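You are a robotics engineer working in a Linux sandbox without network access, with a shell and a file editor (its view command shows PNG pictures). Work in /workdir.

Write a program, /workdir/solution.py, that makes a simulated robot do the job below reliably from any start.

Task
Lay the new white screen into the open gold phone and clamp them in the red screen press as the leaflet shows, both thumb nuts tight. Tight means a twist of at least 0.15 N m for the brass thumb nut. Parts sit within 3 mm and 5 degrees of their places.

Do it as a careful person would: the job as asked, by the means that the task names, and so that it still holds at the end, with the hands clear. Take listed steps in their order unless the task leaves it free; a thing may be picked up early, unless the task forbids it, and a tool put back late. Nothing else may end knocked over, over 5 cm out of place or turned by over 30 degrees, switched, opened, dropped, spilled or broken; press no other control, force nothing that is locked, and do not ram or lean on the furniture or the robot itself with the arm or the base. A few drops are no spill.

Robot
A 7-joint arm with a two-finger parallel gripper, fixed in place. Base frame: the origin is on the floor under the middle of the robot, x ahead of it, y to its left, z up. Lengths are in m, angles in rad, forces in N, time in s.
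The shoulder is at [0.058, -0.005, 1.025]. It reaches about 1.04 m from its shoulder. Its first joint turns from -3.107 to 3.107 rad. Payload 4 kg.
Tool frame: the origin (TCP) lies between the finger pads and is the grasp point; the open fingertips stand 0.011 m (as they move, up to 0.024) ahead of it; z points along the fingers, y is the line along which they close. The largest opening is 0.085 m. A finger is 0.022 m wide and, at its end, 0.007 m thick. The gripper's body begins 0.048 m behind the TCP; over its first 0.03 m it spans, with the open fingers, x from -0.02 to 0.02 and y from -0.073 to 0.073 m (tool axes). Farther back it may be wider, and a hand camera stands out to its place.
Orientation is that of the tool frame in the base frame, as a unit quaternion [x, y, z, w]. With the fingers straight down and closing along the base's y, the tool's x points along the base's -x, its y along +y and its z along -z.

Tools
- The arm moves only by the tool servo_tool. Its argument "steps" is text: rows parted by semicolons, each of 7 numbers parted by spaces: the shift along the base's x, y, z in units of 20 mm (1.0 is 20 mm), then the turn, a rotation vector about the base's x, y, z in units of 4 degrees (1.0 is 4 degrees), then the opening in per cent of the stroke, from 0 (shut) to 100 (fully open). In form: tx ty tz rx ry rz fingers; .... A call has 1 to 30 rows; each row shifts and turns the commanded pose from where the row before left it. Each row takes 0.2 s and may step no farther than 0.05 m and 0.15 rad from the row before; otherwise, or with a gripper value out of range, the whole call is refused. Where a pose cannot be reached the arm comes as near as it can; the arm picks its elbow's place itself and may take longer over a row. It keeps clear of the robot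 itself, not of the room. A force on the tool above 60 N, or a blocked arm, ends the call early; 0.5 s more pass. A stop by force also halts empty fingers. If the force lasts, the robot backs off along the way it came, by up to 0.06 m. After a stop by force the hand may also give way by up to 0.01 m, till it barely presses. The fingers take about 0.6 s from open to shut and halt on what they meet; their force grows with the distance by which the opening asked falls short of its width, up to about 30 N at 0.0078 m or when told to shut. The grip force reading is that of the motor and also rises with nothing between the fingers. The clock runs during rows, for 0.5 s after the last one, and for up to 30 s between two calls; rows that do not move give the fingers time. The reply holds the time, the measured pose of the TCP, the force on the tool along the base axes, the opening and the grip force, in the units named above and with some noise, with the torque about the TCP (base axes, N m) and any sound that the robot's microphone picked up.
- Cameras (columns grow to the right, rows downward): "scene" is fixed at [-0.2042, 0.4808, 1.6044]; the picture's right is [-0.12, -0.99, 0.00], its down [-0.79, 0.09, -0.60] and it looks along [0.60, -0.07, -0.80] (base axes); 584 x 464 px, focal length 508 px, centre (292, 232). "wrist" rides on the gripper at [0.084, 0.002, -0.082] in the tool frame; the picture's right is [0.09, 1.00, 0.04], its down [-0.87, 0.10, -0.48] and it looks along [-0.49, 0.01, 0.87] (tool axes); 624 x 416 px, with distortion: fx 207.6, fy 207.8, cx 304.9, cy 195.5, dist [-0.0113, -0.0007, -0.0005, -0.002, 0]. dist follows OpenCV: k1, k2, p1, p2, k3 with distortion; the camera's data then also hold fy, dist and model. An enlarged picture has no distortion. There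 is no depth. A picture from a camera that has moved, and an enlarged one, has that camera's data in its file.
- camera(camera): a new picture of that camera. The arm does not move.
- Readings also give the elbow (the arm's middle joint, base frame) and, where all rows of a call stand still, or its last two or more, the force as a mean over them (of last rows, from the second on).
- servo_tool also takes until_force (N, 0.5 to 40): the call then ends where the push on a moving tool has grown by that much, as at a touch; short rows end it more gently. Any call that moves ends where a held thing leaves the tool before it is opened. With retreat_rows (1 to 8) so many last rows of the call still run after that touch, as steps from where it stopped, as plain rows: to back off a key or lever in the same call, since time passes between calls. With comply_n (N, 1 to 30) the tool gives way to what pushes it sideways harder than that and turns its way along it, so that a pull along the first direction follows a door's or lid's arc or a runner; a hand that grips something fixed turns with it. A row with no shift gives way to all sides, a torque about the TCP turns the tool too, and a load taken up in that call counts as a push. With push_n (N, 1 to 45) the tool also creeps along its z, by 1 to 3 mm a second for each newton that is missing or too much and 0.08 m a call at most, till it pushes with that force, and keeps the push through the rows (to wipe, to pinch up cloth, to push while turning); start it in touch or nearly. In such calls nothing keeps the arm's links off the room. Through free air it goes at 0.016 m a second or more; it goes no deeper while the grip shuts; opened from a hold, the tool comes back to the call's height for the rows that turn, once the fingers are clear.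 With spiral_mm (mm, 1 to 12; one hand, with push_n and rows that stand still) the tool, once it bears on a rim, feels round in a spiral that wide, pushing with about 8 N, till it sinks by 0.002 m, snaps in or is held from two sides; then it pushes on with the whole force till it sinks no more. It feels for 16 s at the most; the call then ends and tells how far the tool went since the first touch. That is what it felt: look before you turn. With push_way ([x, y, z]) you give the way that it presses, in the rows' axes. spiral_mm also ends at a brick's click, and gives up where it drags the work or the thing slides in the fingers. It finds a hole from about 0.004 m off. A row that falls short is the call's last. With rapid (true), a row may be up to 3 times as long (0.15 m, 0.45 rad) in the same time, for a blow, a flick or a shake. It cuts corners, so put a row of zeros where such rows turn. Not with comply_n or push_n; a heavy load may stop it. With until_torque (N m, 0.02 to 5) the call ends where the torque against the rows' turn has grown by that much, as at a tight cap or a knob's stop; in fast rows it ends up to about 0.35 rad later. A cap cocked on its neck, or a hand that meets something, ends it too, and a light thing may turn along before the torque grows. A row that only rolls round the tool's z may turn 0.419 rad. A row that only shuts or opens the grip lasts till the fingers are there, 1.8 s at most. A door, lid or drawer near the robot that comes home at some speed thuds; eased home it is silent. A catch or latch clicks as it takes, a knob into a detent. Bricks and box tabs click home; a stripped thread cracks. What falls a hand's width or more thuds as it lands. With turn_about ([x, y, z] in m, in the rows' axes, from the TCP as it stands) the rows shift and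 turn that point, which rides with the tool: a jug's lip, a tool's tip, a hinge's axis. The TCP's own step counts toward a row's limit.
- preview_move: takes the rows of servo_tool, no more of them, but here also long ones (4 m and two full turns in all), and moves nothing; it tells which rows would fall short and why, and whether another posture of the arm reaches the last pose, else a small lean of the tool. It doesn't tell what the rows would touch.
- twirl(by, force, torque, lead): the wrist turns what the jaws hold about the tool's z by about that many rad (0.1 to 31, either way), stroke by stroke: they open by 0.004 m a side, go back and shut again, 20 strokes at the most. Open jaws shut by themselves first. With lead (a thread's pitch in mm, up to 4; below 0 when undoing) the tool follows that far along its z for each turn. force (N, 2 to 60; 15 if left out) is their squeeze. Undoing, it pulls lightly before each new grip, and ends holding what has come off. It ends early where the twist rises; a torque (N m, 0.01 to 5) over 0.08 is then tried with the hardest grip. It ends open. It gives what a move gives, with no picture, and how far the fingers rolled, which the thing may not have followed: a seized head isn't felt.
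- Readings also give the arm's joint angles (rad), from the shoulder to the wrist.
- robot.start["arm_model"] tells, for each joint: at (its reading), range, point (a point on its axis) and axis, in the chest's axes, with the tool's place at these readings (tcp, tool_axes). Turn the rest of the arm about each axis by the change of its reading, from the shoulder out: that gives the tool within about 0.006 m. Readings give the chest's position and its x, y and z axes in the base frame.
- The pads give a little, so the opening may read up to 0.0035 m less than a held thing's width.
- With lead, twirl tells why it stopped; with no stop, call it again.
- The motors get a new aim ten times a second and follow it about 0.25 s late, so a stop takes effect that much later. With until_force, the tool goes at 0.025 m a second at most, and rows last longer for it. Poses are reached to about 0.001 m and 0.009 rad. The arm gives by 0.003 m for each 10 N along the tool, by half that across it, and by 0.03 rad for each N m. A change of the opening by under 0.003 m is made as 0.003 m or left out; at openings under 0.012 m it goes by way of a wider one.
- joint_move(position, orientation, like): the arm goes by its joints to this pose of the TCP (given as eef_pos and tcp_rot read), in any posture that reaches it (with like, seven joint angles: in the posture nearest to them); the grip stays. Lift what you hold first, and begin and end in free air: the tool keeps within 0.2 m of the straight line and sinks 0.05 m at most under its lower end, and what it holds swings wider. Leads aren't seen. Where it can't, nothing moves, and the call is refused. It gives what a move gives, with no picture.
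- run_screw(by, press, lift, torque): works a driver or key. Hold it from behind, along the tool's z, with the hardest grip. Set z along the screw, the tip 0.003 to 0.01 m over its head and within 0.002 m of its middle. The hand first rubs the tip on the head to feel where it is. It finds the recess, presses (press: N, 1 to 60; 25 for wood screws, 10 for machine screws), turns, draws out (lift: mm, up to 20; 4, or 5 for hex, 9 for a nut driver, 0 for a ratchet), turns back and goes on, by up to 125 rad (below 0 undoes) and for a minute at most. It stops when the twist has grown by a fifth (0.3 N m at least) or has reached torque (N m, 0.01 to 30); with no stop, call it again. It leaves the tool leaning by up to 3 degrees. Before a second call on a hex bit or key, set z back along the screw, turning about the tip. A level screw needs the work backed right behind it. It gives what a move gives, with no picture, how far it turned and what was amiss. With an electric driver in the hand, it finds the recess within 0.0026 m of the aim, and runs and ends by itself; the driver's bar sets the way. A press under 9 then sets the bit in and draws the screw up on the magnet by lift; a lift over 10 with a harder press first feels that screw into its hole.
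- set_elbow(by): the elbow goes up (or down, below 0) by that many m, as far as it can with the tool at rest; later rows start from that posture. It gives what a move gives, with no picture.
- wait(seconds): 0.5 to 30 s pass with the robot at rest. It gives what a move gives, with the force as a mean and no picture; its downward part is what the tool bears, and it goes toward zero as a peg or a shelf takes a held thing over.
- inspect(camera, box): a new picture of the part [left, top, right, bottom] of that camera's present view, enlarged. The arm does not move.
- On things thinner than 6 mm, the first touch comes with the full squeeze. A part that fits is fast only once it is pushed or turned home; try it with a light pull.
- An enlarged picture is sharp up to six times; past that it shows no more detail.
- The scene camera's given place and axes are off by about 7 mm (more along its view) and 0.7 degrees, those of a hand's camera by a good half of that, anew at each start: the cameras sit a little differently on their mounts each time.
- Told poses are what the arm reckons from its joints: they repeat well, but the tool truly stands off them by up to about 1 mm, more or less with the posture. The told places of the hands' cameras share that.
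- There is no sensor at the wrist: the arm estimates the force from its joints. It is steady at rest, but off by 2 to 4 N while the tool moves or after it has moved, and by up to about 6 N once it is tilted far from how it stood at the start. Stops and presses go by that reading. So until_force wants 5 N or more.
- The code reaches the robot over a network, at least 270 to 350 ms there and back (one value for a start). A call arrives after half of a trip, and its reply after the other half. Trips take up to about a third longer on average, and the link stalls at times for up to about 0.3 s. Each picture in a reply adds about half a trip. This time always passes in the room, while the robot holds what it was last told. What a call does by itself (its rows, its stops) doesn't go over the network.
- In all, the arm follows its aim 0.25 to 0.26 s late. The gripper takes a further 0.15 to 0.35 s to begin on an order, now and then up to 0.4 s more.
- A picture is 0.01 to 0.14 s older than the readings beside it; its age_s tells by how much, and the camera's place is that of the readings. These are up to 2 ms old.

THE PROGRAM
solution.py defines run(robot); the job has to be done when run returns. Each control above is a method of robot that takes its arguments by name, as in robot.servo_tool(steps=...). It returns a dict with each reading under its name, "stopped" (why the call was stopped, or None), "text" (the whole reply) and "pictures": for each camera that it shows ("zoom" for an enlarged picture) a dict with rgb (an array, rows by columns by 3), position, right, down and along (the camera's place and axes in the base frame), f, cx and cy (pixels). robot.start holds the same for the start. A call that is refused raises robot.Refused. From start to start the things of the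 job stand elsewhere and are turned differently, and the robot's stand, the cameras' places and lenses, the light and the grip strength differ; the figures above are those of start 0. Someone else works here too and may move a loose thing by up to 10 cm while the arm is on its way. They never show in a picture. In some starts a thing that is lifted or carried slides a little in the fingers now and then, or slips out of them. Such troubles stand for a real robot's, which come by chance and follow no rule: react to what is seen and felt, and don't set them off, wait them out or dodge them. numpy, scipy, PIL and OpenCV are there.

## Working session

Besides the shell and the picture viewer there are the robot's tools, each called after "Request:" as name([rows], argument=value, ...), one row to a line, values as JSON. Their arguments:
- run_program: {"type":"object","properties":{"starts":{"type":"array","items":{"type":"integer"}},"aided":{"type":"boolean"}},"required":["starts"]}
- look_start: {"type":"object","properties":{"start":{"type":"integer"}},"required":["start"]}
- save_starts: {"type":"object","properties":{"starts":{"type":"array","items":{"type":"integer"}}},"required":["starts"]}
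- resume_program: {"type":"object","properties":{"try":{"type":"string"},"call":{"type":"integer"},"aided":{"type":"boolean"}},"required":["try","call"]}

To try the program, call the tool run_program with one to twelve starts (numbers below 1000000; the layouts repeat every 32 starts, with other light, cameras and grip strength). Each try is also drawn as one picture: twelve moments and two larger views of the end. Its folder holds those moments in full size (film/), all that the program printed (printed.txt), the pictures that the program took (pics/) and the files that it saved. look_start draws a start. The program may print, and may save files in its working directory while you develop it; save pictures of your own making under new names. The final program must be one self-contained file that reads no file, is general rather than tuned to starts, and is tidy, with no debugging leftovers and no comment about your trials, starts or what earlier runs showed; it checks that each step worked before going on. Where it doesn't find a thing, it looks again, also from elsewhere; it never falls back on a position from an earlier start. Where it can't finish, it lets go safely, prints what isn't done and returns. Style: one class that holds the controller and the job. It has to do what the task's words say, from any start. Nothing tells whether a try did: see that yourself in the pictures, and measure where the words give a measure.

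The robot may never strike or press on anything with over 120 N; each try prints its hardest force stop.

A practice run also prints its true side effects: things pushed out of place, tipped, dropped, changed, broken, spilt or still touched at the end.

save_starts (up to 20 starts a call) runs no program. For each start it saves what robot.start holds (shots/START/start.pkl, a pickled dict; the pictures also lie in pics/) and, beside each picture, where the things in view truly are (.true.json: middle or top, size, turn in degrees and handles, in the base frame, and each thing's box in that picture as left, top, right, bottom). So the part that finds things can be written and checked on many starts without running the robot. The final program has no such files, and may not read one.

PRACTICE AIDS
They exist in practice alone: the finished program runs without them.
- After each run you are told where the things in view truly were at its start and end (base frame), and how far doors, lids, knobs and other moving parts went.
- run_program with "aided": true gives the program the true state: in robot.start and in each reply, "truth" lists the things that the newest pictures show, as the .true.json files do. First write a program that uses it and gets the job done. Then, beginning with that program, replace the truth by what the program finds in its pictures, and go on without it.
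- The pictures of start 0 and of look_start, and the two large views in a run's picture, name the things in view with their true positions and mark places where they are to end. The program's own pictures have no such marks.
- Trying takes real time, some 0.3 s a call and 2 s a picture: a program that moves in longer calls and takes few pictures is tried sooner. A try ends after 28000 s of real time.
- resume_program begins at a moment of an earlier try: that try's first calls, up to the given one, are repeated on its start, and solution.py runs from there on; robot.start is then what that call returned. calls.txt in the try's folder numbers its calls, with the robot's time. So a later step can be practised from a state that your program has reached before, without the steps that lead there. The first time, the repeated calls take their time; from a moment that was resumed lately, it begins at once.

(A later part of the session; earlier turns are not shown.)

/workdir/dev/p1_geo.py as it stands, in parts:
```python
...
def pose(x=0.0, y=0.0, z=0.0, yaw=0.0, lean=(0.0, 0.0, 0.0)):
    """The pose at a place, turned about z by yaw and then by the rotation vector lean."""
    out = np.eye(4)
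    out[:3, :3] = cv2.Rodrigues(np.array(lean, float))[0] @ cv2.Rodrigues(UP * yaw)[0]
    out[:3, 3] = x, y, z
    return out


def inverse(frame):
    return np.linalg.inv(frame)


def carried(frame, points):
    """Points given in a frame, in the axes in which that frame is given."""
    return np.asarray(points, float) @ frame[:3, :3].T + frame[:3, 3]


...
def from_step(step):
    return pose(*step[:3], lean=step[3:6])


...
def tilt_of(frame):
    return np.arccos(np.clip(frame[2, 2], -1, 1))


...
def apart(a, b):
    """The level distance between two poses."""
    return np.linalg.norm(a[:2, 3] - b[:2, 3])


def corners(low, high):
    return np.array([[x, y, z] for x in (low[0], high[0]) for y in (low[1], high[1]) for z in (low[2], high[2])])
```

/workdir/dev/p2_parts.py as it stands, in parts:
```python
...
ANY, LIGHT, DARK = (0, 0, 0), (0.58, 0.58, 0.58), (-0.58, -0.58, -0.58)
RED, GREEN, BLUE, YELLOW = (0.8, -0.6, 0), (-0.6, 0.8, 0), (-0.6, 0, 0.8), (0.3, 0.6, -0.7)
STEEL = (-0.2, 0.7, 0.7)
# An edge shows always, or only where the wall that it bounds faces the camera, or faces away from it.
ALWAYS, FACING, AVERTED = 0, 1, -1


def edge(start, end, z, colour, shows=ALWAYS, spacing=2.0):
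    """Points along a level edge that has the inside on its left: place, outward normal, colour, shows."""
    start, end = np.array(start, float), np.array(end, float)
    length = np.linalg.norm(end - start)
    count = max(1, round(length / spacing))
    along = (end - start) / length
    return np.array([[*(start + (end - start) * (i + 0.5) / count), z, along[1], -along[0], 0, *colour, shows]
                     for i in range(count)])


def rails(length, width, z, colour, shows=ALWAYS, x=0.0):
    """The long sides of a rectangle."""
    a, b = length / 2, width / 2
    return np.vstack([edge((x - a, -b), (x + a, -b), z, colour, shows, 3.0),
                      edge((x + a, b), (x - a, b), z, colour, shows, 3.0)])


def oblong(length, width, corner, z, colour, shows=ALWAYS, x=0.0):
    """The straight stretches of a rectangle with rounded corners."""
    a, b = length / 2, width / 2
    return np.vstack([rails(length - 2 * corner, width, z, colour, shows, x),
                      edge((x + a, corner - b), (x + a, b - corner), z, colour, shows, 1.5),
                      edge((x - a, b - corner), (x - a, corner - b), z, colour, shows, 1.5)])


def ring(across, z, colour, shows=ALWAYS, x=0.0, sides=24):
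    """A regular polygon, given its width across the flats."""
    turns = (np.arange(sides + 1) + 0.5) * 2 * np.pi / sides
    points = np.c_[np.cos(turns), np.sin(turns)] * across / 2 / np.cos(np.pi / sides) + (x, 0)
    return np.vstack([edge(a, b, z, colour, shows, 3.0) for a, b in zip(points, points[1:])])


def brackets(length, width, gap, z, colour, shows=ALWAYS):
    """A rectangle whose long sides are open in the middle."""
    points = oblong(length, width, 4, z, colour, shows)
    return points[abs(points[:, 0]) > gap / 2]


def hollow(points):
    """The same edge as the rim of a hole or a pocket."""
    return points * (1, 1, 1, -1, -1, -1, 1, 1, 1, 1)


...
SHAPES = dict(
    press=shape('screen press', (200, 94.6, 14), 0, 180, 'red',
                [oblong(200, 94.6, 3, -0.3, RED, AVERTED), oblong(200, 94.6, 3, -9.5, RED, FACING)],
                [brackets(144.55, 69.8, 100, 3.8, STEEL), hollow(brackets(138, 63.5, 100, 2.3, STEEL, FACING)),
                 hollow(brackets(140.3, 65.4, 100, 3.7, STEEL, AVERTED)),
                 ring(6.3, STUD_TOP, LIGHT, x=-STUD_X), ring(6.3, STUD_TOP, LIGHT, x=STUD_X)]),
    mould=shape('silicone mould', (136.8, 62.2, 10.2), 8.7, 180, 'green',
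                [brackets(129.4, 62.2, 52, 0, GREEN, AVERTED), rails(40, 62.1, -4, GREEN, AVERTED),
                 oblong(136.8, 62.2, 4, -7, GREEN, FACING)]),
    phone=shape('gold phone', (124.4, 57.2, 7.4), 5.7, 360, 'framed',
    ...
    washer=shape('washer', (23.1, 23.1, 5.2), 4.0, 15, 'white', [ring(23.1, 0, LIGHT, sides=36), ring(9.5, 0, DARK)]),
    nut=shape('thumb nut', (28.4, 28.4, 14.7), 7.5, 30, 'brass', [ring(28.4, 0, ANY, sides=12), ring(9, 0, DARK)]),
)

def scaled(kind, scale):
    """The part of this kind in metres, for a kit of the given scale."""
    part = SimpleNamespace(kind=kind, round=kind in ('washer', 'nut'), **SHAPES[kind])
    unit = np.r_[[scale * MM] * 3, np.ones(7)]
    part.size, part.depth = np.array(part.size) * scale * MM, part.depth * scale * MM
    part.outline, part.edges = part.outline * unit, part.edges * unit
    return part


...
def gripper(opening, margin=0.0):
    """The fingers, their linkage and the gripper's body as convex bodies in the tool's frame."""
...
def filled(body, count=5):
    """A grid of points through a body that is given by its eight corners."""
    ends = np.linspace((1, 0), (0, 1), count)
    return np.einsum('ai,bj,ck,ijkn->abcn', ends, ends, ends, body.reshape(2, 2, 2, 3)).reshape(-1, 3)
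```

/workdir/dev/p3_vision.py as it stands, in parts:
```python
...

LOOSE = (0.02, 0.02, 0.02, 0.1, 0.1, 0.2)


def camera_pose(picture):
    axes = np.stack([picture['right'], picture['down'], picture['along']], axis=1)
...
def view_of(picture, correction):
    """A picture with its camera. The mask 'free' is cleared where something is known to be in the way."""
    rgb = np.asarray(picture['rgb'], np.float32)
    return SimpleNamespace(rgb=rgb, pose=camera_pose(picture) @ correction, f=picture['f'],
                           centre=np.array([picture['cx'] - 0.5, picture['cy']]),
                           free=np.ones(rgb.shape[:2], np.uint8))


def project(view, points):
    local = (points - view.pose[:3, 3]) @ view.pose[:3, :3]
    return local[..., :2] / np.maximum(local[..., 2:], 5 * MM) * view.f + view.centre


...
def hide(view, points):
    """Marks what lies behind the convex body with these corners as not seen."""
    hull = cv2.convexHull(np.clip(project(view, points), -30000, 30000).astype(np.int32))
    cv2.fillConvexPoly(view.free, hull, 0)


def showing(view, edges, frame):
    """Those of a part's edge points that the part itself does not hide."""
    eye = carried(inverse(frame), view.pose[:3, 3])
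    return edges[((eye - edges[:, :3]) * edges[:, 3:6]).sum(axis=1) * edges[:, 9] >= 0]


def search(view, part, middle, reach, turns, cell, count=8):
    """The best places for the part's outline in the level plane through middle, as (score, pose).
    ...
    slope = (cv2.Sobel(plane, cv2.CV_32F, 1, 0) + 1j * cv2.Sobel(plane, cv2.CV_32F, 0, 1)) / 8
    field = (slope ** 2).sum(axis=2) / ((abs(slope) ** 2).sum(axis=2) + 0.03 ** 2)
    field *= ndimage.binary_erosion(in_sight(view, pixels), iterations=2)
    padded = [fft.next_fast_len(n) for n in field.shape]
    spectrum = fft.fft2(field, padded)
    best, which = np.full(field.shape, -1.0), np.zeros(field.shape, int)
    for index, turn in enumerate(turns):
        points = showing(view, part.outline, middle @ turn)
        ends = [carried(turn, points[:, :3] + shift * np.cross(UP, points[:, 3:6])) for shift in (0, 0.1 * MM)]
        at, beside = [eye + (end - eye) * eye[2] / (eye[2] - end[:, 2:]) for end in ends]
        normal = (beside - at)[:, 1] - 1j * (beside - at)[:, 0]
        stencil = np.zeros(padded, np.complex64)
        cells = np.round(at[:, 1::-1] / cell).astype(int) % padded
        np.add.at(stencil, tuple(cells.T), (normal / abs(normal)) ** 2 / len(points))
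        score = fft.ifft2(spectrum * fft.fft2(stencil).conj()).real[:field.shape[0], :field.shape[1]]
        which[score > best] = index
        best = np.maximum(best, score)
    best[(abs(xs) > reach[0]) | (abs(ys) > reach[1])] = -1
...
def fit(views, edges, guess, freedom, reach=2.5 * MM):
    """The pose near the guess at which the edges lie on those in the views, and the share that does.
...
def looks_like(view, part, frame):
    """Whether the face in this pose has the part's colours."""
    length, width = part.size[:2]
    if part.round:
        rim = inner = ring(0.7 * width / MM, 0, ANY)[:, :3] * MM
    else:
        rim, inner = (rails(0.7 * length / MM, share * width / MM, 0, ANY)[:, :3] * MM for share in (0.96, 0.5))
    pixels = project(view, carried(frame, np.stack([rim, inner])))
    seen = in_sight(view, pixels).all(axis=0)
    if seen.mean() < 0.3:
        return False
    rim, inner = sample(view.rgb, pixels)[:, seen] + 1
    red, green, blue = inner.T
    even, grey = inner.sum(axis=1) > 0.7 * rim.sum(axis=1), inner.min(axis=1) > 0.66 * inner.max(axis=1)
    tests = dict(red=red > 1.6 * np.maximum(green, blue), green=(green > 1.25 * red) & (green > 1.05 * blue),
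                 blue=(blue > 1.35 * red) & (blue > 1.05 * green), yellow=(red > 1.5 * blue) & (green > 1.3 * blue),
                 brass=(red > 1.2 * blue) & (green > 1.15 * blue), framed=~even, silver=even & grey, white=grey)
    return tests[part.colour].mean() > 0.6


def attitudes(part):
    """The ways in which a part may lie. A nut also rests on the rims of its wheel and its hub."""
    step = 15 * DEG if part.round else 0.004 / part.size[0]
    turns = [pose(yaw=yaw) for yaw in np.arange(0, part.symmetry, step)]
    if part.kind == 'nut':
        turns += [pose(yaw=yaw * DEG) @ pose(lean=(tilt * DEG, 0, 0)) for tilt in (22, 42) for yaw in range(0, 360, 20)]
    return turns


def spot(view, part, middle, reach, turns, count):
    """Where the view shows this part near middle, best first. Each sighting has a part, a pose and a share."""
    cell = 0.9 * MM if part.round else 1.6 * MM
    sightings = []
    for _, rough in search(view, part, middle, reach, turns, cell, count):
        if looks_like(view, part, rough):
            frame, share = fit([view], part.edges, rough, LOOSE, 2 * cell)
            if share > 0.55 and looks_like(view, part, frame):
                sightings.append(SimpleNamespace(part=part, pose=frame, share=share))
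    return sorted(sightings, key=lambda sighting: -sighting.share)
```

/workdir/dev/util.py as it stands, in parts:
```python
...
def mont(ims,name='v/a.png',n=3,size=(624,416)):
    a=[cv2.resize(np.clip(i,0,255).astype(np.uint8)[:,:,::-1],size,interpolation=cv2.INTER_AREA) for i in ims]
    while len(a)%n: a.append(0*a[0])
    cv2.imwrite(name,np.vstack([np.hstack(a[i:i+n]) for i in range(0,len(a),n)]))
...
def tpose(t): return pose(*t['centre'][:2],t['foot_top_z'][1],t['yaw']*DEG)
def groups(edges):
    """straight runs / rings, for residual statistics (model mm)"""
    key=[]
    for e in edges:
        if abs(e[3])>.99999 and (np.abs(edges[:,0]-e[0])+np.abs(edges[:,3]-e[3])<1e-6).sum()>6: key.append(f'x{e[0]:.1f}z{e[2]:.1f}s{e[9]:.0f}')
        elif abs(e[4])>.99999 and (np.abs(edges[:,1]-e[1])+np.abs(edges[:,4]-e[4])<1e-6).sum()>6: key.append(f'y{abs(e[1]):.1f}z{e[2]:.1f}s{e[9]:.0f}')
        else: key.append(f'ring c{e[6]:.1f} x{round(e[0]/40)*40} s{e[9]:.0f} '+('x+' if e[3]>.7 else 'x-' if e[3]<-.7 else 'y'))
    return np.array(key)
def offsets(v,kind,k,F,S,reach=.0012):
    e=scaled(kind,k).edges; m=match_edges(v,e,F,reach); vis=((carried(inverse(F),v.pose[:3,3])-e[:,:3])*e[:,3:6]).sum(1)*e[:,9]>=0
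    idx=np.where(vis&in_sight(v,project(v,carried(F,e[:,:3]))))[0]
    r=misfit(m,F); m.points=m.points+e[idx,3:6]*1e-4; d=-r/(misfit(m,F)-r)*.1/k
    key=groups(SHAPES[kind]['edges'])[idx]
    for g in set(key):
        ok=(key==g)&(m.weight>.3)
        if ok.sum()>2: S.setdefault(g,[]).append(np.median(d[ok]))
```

View /workdir/v/a.png

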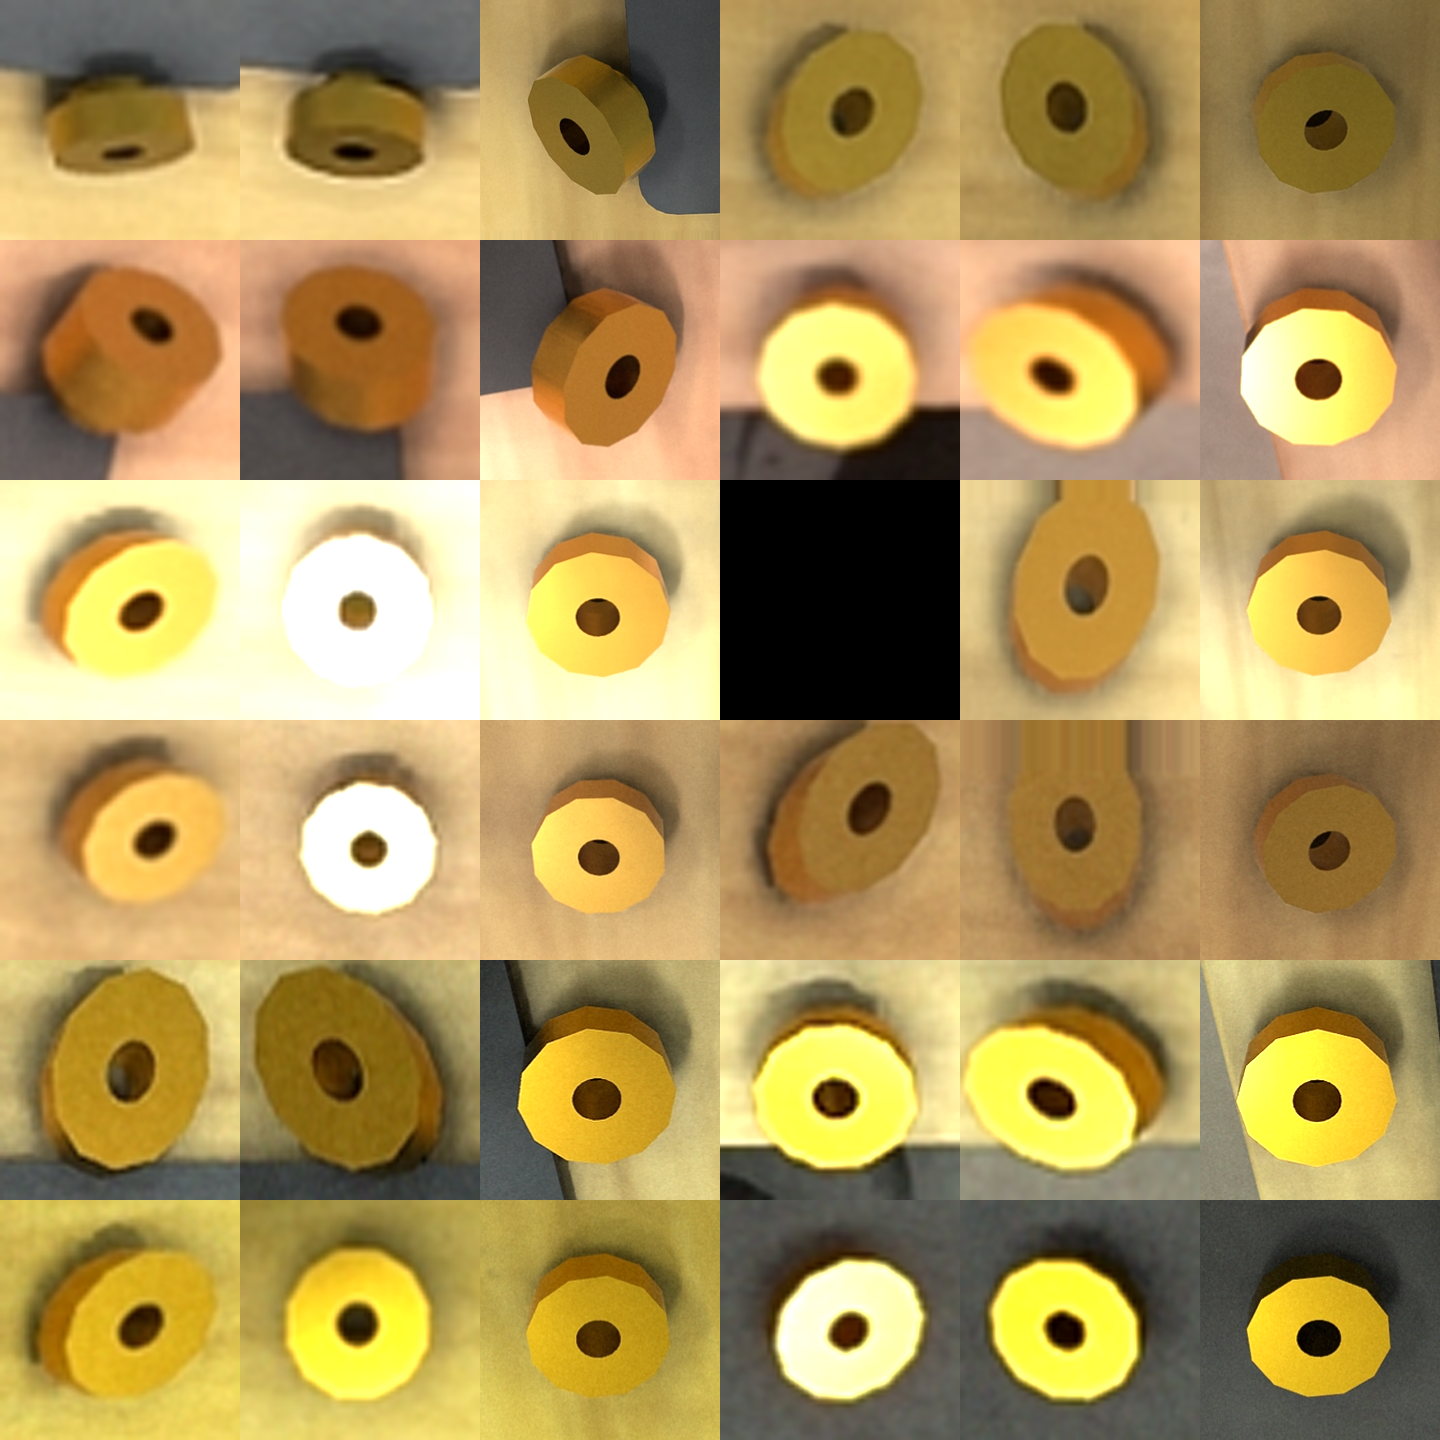

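```bash
cd /workdir && python3 - <<'E'
s=open('dev/p2_parts.py').read()
s=s.replace('''# An edge shows always, or only where the wall that it bounds faces the camera, or faces away from it.
ALWAYS, FACING, AVERTED = 0, 1, -1
''','''# The angles from which an edge shows, from straight above it toward the side that its wall faces.
ALWAYS, FACING, AVERTED = (-90, 90), (0, 90), (-90, 0)
''').replace('*colour, shows]','*colour, *shows]').replace('(1, 1, 1, -1, -1, -1, 1, 1, 1, 1)','(1, 1, 1, -1, -1, -1, 1, 1, 1, 1, 1)').replace('np.ones(7)]','np.ones(8)]')
s=s.replace('''def oblong(length, width, corner, z, colour, shows=ALWAYS, x=0.0):
    """The straight stretches of a rectangle with rounded corners."""
    a, b = length / 2, width / 2
    return np.vstack([rails(length - 2 * corner, width, z, colour, shows, x),
                      edge((x + a, corner - b), (x + a, b - corner), z, colour, shows, 1.5),
                      edge((x - a, b - corner), (x - a, corner - b), z, colour, shows, 1.5)])
''','''def ends(length, width, z, colour, shows=ALWAYS, x=0.0):
    """The short sides of a rectangle."""
    a, b = length / 2, width / 2
    return np.vstack([edge((x + a, -b), (x + a, b), z, colour, shows, 1.5),
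                      edge((x - a, b), (x - a, -b), z, colour, shows, 1.5)])


def oblong(length, width, corner, z, colour, shows=ALWAYS, x=0.0, gap=0.0):
    """The straight stretches of a rectangle with rounded corners, and with a gap in its long sides."""
    points = np.vstack([rails(length - 2 * corner, width, z, colour, shows, x),
                        ends(length, width - 2 * corner, z, colour, shows, x)])
    return points[abs(points[:, 0]) >= gap / 2]
''')
a=s.index('def brackets'); b=s.index('def hollow'); s=s[:a]+s[b:]
s=s.replace('''[brackets(144.55, 69.8, 100, 3.8, STEEL), hollow(brackets(138, 63.5, 100, 2.3, STEEL, FACING)),
                 hollow(brackets(140.3, 65.4, 100, 3.7, STEEL, AVERTED)),''','''[oblong(144.55, 69.8, 4, 3.8, STEEL, gap=100), hollow(oblong(138, 63.5, 4, 2.3, STEEL, FACING, gap=100)),
                 hollow(oblong(140.3, 65.4, 4, 3.7, STEEL, AVERTED, gap=100)),''')
s=s.replace('''[brackets(129.4, 62.2, 52, 0, GREEN, AVERTED), rails(40, 62.1, -4, GREEN, AVERTED),
                 oblong(136.8, 62.2, 4, -7, GREEN, FACING)]''','''[*(rails(38, 62.2, 0, GREEN, AVERTED, x) for x in (-44, 44)), rails(40, 62.1, -4, GREEN, AVERTED),
                 ends(129.4, 54, 0, GREEN, (-90, -43)), ends(136.8, 54, -4, GREEN, (-43, 0)),
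                 oblong(136.8, 62.2, 4, -9, GREEN, FACING)]''')
s=s.replace(''''brass', [ring(28.4, 0, ANY, sides=12), ring(9, 0, DARK)]),''',''''brass',
              [ring(28.4, 0, ANY, sides=12), ring(28.4, -10.5, ANY, (12, 90), sides=12), hollow(ring(9, 0, LIGHT))]),''')
s=s.replace("    ends = np.linspace((1, 0), (0, 1), count)\n    return np.einsum('ai,bj,ck,ijkn->abcn', ends, ends, ends,","    blend = np.linspace((1, 0), (0, 1), count)\n    return np.einsum('ai,bj,ck,ijkn->abcn', blend, blend, blend,")
s=s.replace('hollow(ring(9, 0, LIGHT))','ring(9, 0, DARK)')
open('dev/p2_parts.py','w').write(s)
s=open('dev/p3_vision.py').read()
s=s.replace('''    eye = carried(inverse(frame), view.pose[:3, 3])
    return edges[((eye - edges[:, :3]) * edges[:, 3:6]).sum(axis=1) * edges[:, 9] >= 0]
''','''    to_eye = carried(inverse(frame), view.pose[:3, 3]) - edges[:, :3]
    angle = np.arctan2((to_eye * edges[:, 3:6]).sum(axis=1), abs(to_eye[:, 2])) / DEG
    return edges[(angle >= edges[:, 9]) & (angle <= edges[:, 10])]
''').replace('ends = [carried(turn','pair = [carried(turn').replace('for end in ends]','for end in pair]')
s=s.replace('LOOSE = (0.02, 0.02, 0.02, 0.1, 0.1, 0.2)\n\n\n','')
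a=s.index('def attitudes')
s=s[:a]+'''def attitudes(part):
    """Sets of ways in which a part may lie. A nut easily comes to lean on something."""
    step = 15 * DEG if part.round else 0.004 / part.size[0]
    level = [pose(yaw=yaw) for yaw in np.arange(0, part.symmetry, step)]
    leaning = [pose(yaw=yaw * DEG) @ pose(lean=(tilt * DEG, 0, 0)) for tilt in (25, 42) for yaw in range(0, 360, 15)]
    return [level, leaning] if part.kind == 'nut' else [level]


def sighting(views, part, guess, reach=2.5 * MM):
    """The part fitted to the views: its pose, and the share of its edges that bear the pose out."""
    give = 0.012 / part.size[0]
    starts = [guess @ pose(yaw=yaw * DEG) for yaw in ((0, 10, 20) if part.kind == 'nut' else (0,))]
    fits = [fit(views, part.edges, start, (0.03, 0.03, 0.03, give, give, 2 * give), reach) for start in starts]
    frame, share = max(fits, key=lambda result: result[1])
    return SimpleNamespace(part=part, pose=frame, share=share * looks_like(views[-1], part, frame))


def spot(view, part, middle, reach, turn_sets, count):
    """Sightings of the part near middle, best first."""
    cell = 0.9 * MM if part.round else 1.6 * MM
    rough = [frame for turns in turn_sets for _, frame in search(view, part, middle, reach, turns, cell, count)]
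    found = [sighting([view], part, frame, 2 * cell) for frame in rough if looks_like(view, part, frame)]
    return sorted((each for each in found if each.share > 0.6), key=lambda each: -each.share)


'''
s=s.replace("brass=(red > 1.2 * blue) & (green > 1.15 * blue), framed","brass=(np.minimum(red, green) > 1.2 * blue) | (red > 240),\n                 framed")
open('dev/p3_vision.py','w').write(s)
s=open('dev/util.py').read()
s=s.replace("vis=((carried(inverse(F),v.pose[:3,3])-e[:,:3])*e[:,3:6]).sum(1)*e[:,9]>=0","vis=np.isin(np.arange(len(e)),showing(v,np.c_[e,np.arange(len(e))],F)[:,-1])").replace("s{e[9]:.0f}","s{e[9]:.0f},{e[10]:.0f}")
open('dev/util.py','w').write(s)
E
python3 dev/t3.py | grep -A1 -E '^(mould|phone|nut)'
cat > dev/t5.py <<'E'
import sys,time; sys.path.insert(0,'dev')
from util import *
C=pickle.load(open('dev/cal.pkl','rb')); St={}
for s in (4,9,24,13,5,16):
    L=pickle.load(open(f'runs/006_start{s}/log.pkl','rb')); x,z=C[s]; k=x[9]; P=pose(x[6],x[7],z,x[8]); T=L[-1]['start']['truth']; o=[]
    for l,du in zip([l for l in L if l['tag']=='s'],(-.28,0,.22,.42)):
        v=view_of(l['pic'],from_step(x[:6])); tool=np.eye(4); tool[:3,:3]=l['R']; tool[:3,3]=l['p']
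        for b in gripper(l['w'],1.5*MM)[1:]: hide(v,carried(tool,b))
        G=[]; last=[]
        for kind in list(SHAPES)[1:]:
            part=scaled(kind,k); G+=spot(v,part,P@pose(du,-.02,(-.016 if kind=='nut' else -.009)+part.size[2]),(.2,.16),attitudes(part),30)
        for g in sorted(G,key=lambda g:-g.share):
            if any(apart(g.pose,q.pose)<q.part.size[0]/2 and abs(carried(inverse(q.pose),g.pose[:3,3])[1])<q.part.size[1]/2 for q in last): continue
            last.append(g); kind=g.part.kind
            t=min((t for t in T if 'size' in t),key=lambda t:apart(tpose(t),g.pose))
            ok=t['name'].endswith(kind) and apart(tpose(t),g.pose)<.008
            if ok: offsets(v,kind,k,g.pose,St.setdefault(kind,{}),.002)
            if not ok or g.share<.9 or kind in('nut','mould'): o.append(f"{'' if ok else 'X'}{kind} {g.share:.2f} d{apart(tpose(t),g.pose)*1e3:.0f} z{(g.pose[2,3]-tpose(t)[2,3])*1e3:.0f} t{tilt_of(g.pose)/DEG:.0f}")
    print(s,'; '.join(o))
print('; '.join(f'{g}: {np.median(d):.2f}±{np.std(d):.2f}' for g,d in sorted(St['mould'].items())))
E
python3 dev/t5.py
```

```text
mould foot z [-7.64 -6.95 -7.19 -6.3  -6.34 -7.67 -6.99] q [0.99 0.99 1.   1.   1.   1.   1.  ] yaw [ 0.05 -0.37 -0.4 ]
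     x-64.7z0.0s-90,-43: -0.15±0.03; x-68.4z-4.0s-43,0: -0.07±0.03; x68.4z-9.0s0,90: -0.04±0.02; y31.1z-4.0s-90,0: 0.06±0.05; y31.1z0.0s-90,0: 0.06±0.05
phone foot z [-7.26 -5.7  -6.05 -5.32 -7.35 -5.97] q [1. 1. 1. 1. 1. 1.] yaw [-0.32 -0.18  0.3 ]
     x-41.5z-0.8s-90,90: 0.03±0.04; x-44.9z-0.8s-90,90: -0.02±0.04; x-55.1z-0.8s-90,90: 0.00±0.04; x23.2z-0.8s-90,90: -0.01±0.03; x27.5z-0.8s-90,90: -0.03±0.03; x56.7z-0.8s-90,90: 0.00±0.01; y20.9z-0.8s-90,90: -0.00±0.04; y22.9z-0.8s-90,90: 0.01±0.02; y28.6z-0.3s-90,90: -0.01±0.04
--
nut foot z [-18.63 -18.77 -19.5  -18.41 -19.39 -19.45 -20.16 -20.14 -18.78 -18.62 -19.62 -12.99] q [0.89 0.89 0.99 0.87 0.89 0.9  0.89 0.9  0.86 0.88 0.88 0.89] yaw [14.91 14.85 14.96]
     ring c-0.6 x0 s-90,90 x+: -0.01±0.03; ring c-0.6 x0 s-90,90 x-: -0.01±0.03; ring c-0.6 x0 s-90,90 y: -0.01±0.03; ring c0.0 x0 s-90,90 x+: 0.02±0.01; ring c0.0 x0 s-90,90 x-: 0.02±0.02; ring c0.0 x0 s-90,90 y: 0.02±0.01; ring c0.0 x0 s12,90 x+: -0.29±0.06; ring c0.0 x0 s12,90 x-: -0.33±0.08; ring c0.0 x0 s12,90 y: -0.36±0.06
4 mould 0.88 d5 z-6 t2; mould 0.90 d1 z2 t1; Xplate 0.73 d139 z-51 t5; Xnut 0.71 d109 z-82 t67; nut 0.97 d0 z-1 t2; Xnut 0.94 d9 z-19 t42; Xplate 0.70 d122 z-52 t5; Xplate 0.69 d73 z1 t2; Xplate 0.65 d21 z-2 t1; Xnut 0.97 d8 z-19 t42; nut 0.97 d1 z-2 t2; Xplate 0.75 d257 z-10 t1; Xplate 0.72 d48 z-7 t3; Xplate 0.70 d255 z-6 t0; nut 0.70 d2 z-5 t5
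9 mould 0.88 d4 z-6 t1; Xnut 0.61 d72 z0 t6; mould 0.89 d1 z1 t1; nut 0.75 d1 z-2 t44; nut 0.89 d7 z-18 t40; Xbar 0.70 d21 z5 t2; Xplate 0.61 d54 z-7 t1; nut 0.92 d6 z-17 t40; phone 0.90 d3 z-6 t4; washer 0.83 d3 z6 t1; washer 0.82 d2 z6 t4; Xplate 0.64 d84 z10 t2; Xplate 0.61 d75 z-6 t1
24 mould 0.84 d5 z-5 t1; Xplate 0.66 d148 z2 t2; mould 0.89 d3 z-5 t4; Xplate 0.69 d70 z19 t1; nut 1.00 d3 z-4 t2; nut 0.97 d0 z0 t1; Xplate 0.71 d14 z-4 t1; Xnut 0.64 d14 z15 t15; Xplate 0.62 d51 z3 t1; nut 1.00 d2 z-3 t2; nut 0.87 d1 z6 t1; Xplate 0.79 d35 z-1 t0; Xplate 0.70 d220 z3 t1; Xplate 0.69 d201 z10 t1; Xplate 0.69 d20 z-7 t2; Xplate 0.63 d51 z7 t3
13 mould 0.92 d4 z-6 t1; Xnut 0.67 d67 z-11 t7; mould 0.90 d2 z0 t1; Xnut 0.72 d91 z-266 t52; nut 0.96 d4 z-3 t2; Xnut 0.68 d9 z-18 t33; Xnut 0.67 d77 z-1 t13; Xplate 0.63 d20 z-1 t2; nut 1.00 d2 z2 t1; nut 1.00 d1 z-1 t2; Xplate 0.73 d78 z3 t1; Xplate 0.70 d141 z-1 t1; Xplate 0.66 d199 z4 t0; Xplate 0.66 d192 z3 t1; Xplate 0.64 d22 z2 t3
5 mould 0.88 d1 z1 t0; Xbar 0.62 d86 z-1 t1; nut 0.99 d4 z-4 t2; mould 0.91 d0 z1 t1; Xplate 0.75 d12 z9 t2; Xnut 0.62 d12 z9 t22; nut 1.00 d1 z0 t1; nut 1.00 d2 z-3 t8; Xnut 0.70 d87 z-2 t9; Xbar 0.65 d21 z-1 t1; Xplate 0.64 d48 z-6 t1; nut 0.96 d0 z0 t1; Xplate 0.75 d311 z-5 t1; Xplate 0.74 d86 z-5 t4; Xplate 0.71 d286 z-4 t1; Xplate 0.69 d22 z-6 t5; Xplate 0.68 d47 z-2 t1; Xplate 0.66 d47 z-3 t1
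16 mould 0.87 d1 z0 t0; Xnut 0.61 d81 z-1 t6; mould 0.84 d7 z-6 t2; Xplate 0.75 d136 z-3 t2; Xnut 0.62 d108 z-251 t6; nut 1.00 d3 z-4 t2; nut 0.99 d1 z2 t2; Xplate 0.70 d136 z-60 t1; Xplate 0.67 d15 z-4 t3; Xbar 0.65 d21 z2 t0; nut 1.00 d1 z1 t1; nut 1.00 d2 z-2 t6; Xplate 0.81 d207 z4 t1; Xplate 0.79 d230 z-1 t1; Xplate 0.71 d25 z-6 t1
x-68.4z-4.0s-43,0: 0.00±0.04; x68.4z-4.0s-43,0: -0.00±0.02; y31.1z-4.0s-90,0: -0.08±0.03; y31.1z-9.0s0,90: -0.01±0.38; y31.1z0.0s-90,0: 0.04±0.07
```

```bash
cd /workdir && cat > /tmp/a.py <<'E'
import sys; sys.path.insert(0,'dev')
from util import *
C=pickle.load(open('dev/cal.pkl','rb')); ims=[]
for s in (4,9,24,16):
    L=pickle.load(open(f'runs/006_start{s}/log.pkl','rb')); x,z=C[s]
    t=[l for l in L if l['tag'].endswith('mould')][0]['t']; c=np.array(t['centre'])
    for l in [l for l in L if l['tag']=='s'][:2]:
        v=view_of(l['pic'],from_step(x[:6])); p=project(v,c)
        ims.append(cv2.resize(cv2.getRectSubPix(v.rgb,(110,170),tuple(p))*1.4,(330,510),interpolation=cv2.INTER_CUBIC))
mont(ims,n=4,size=(330,510))
E
python3 /tmp/a.py
```

```text
(no output)
```

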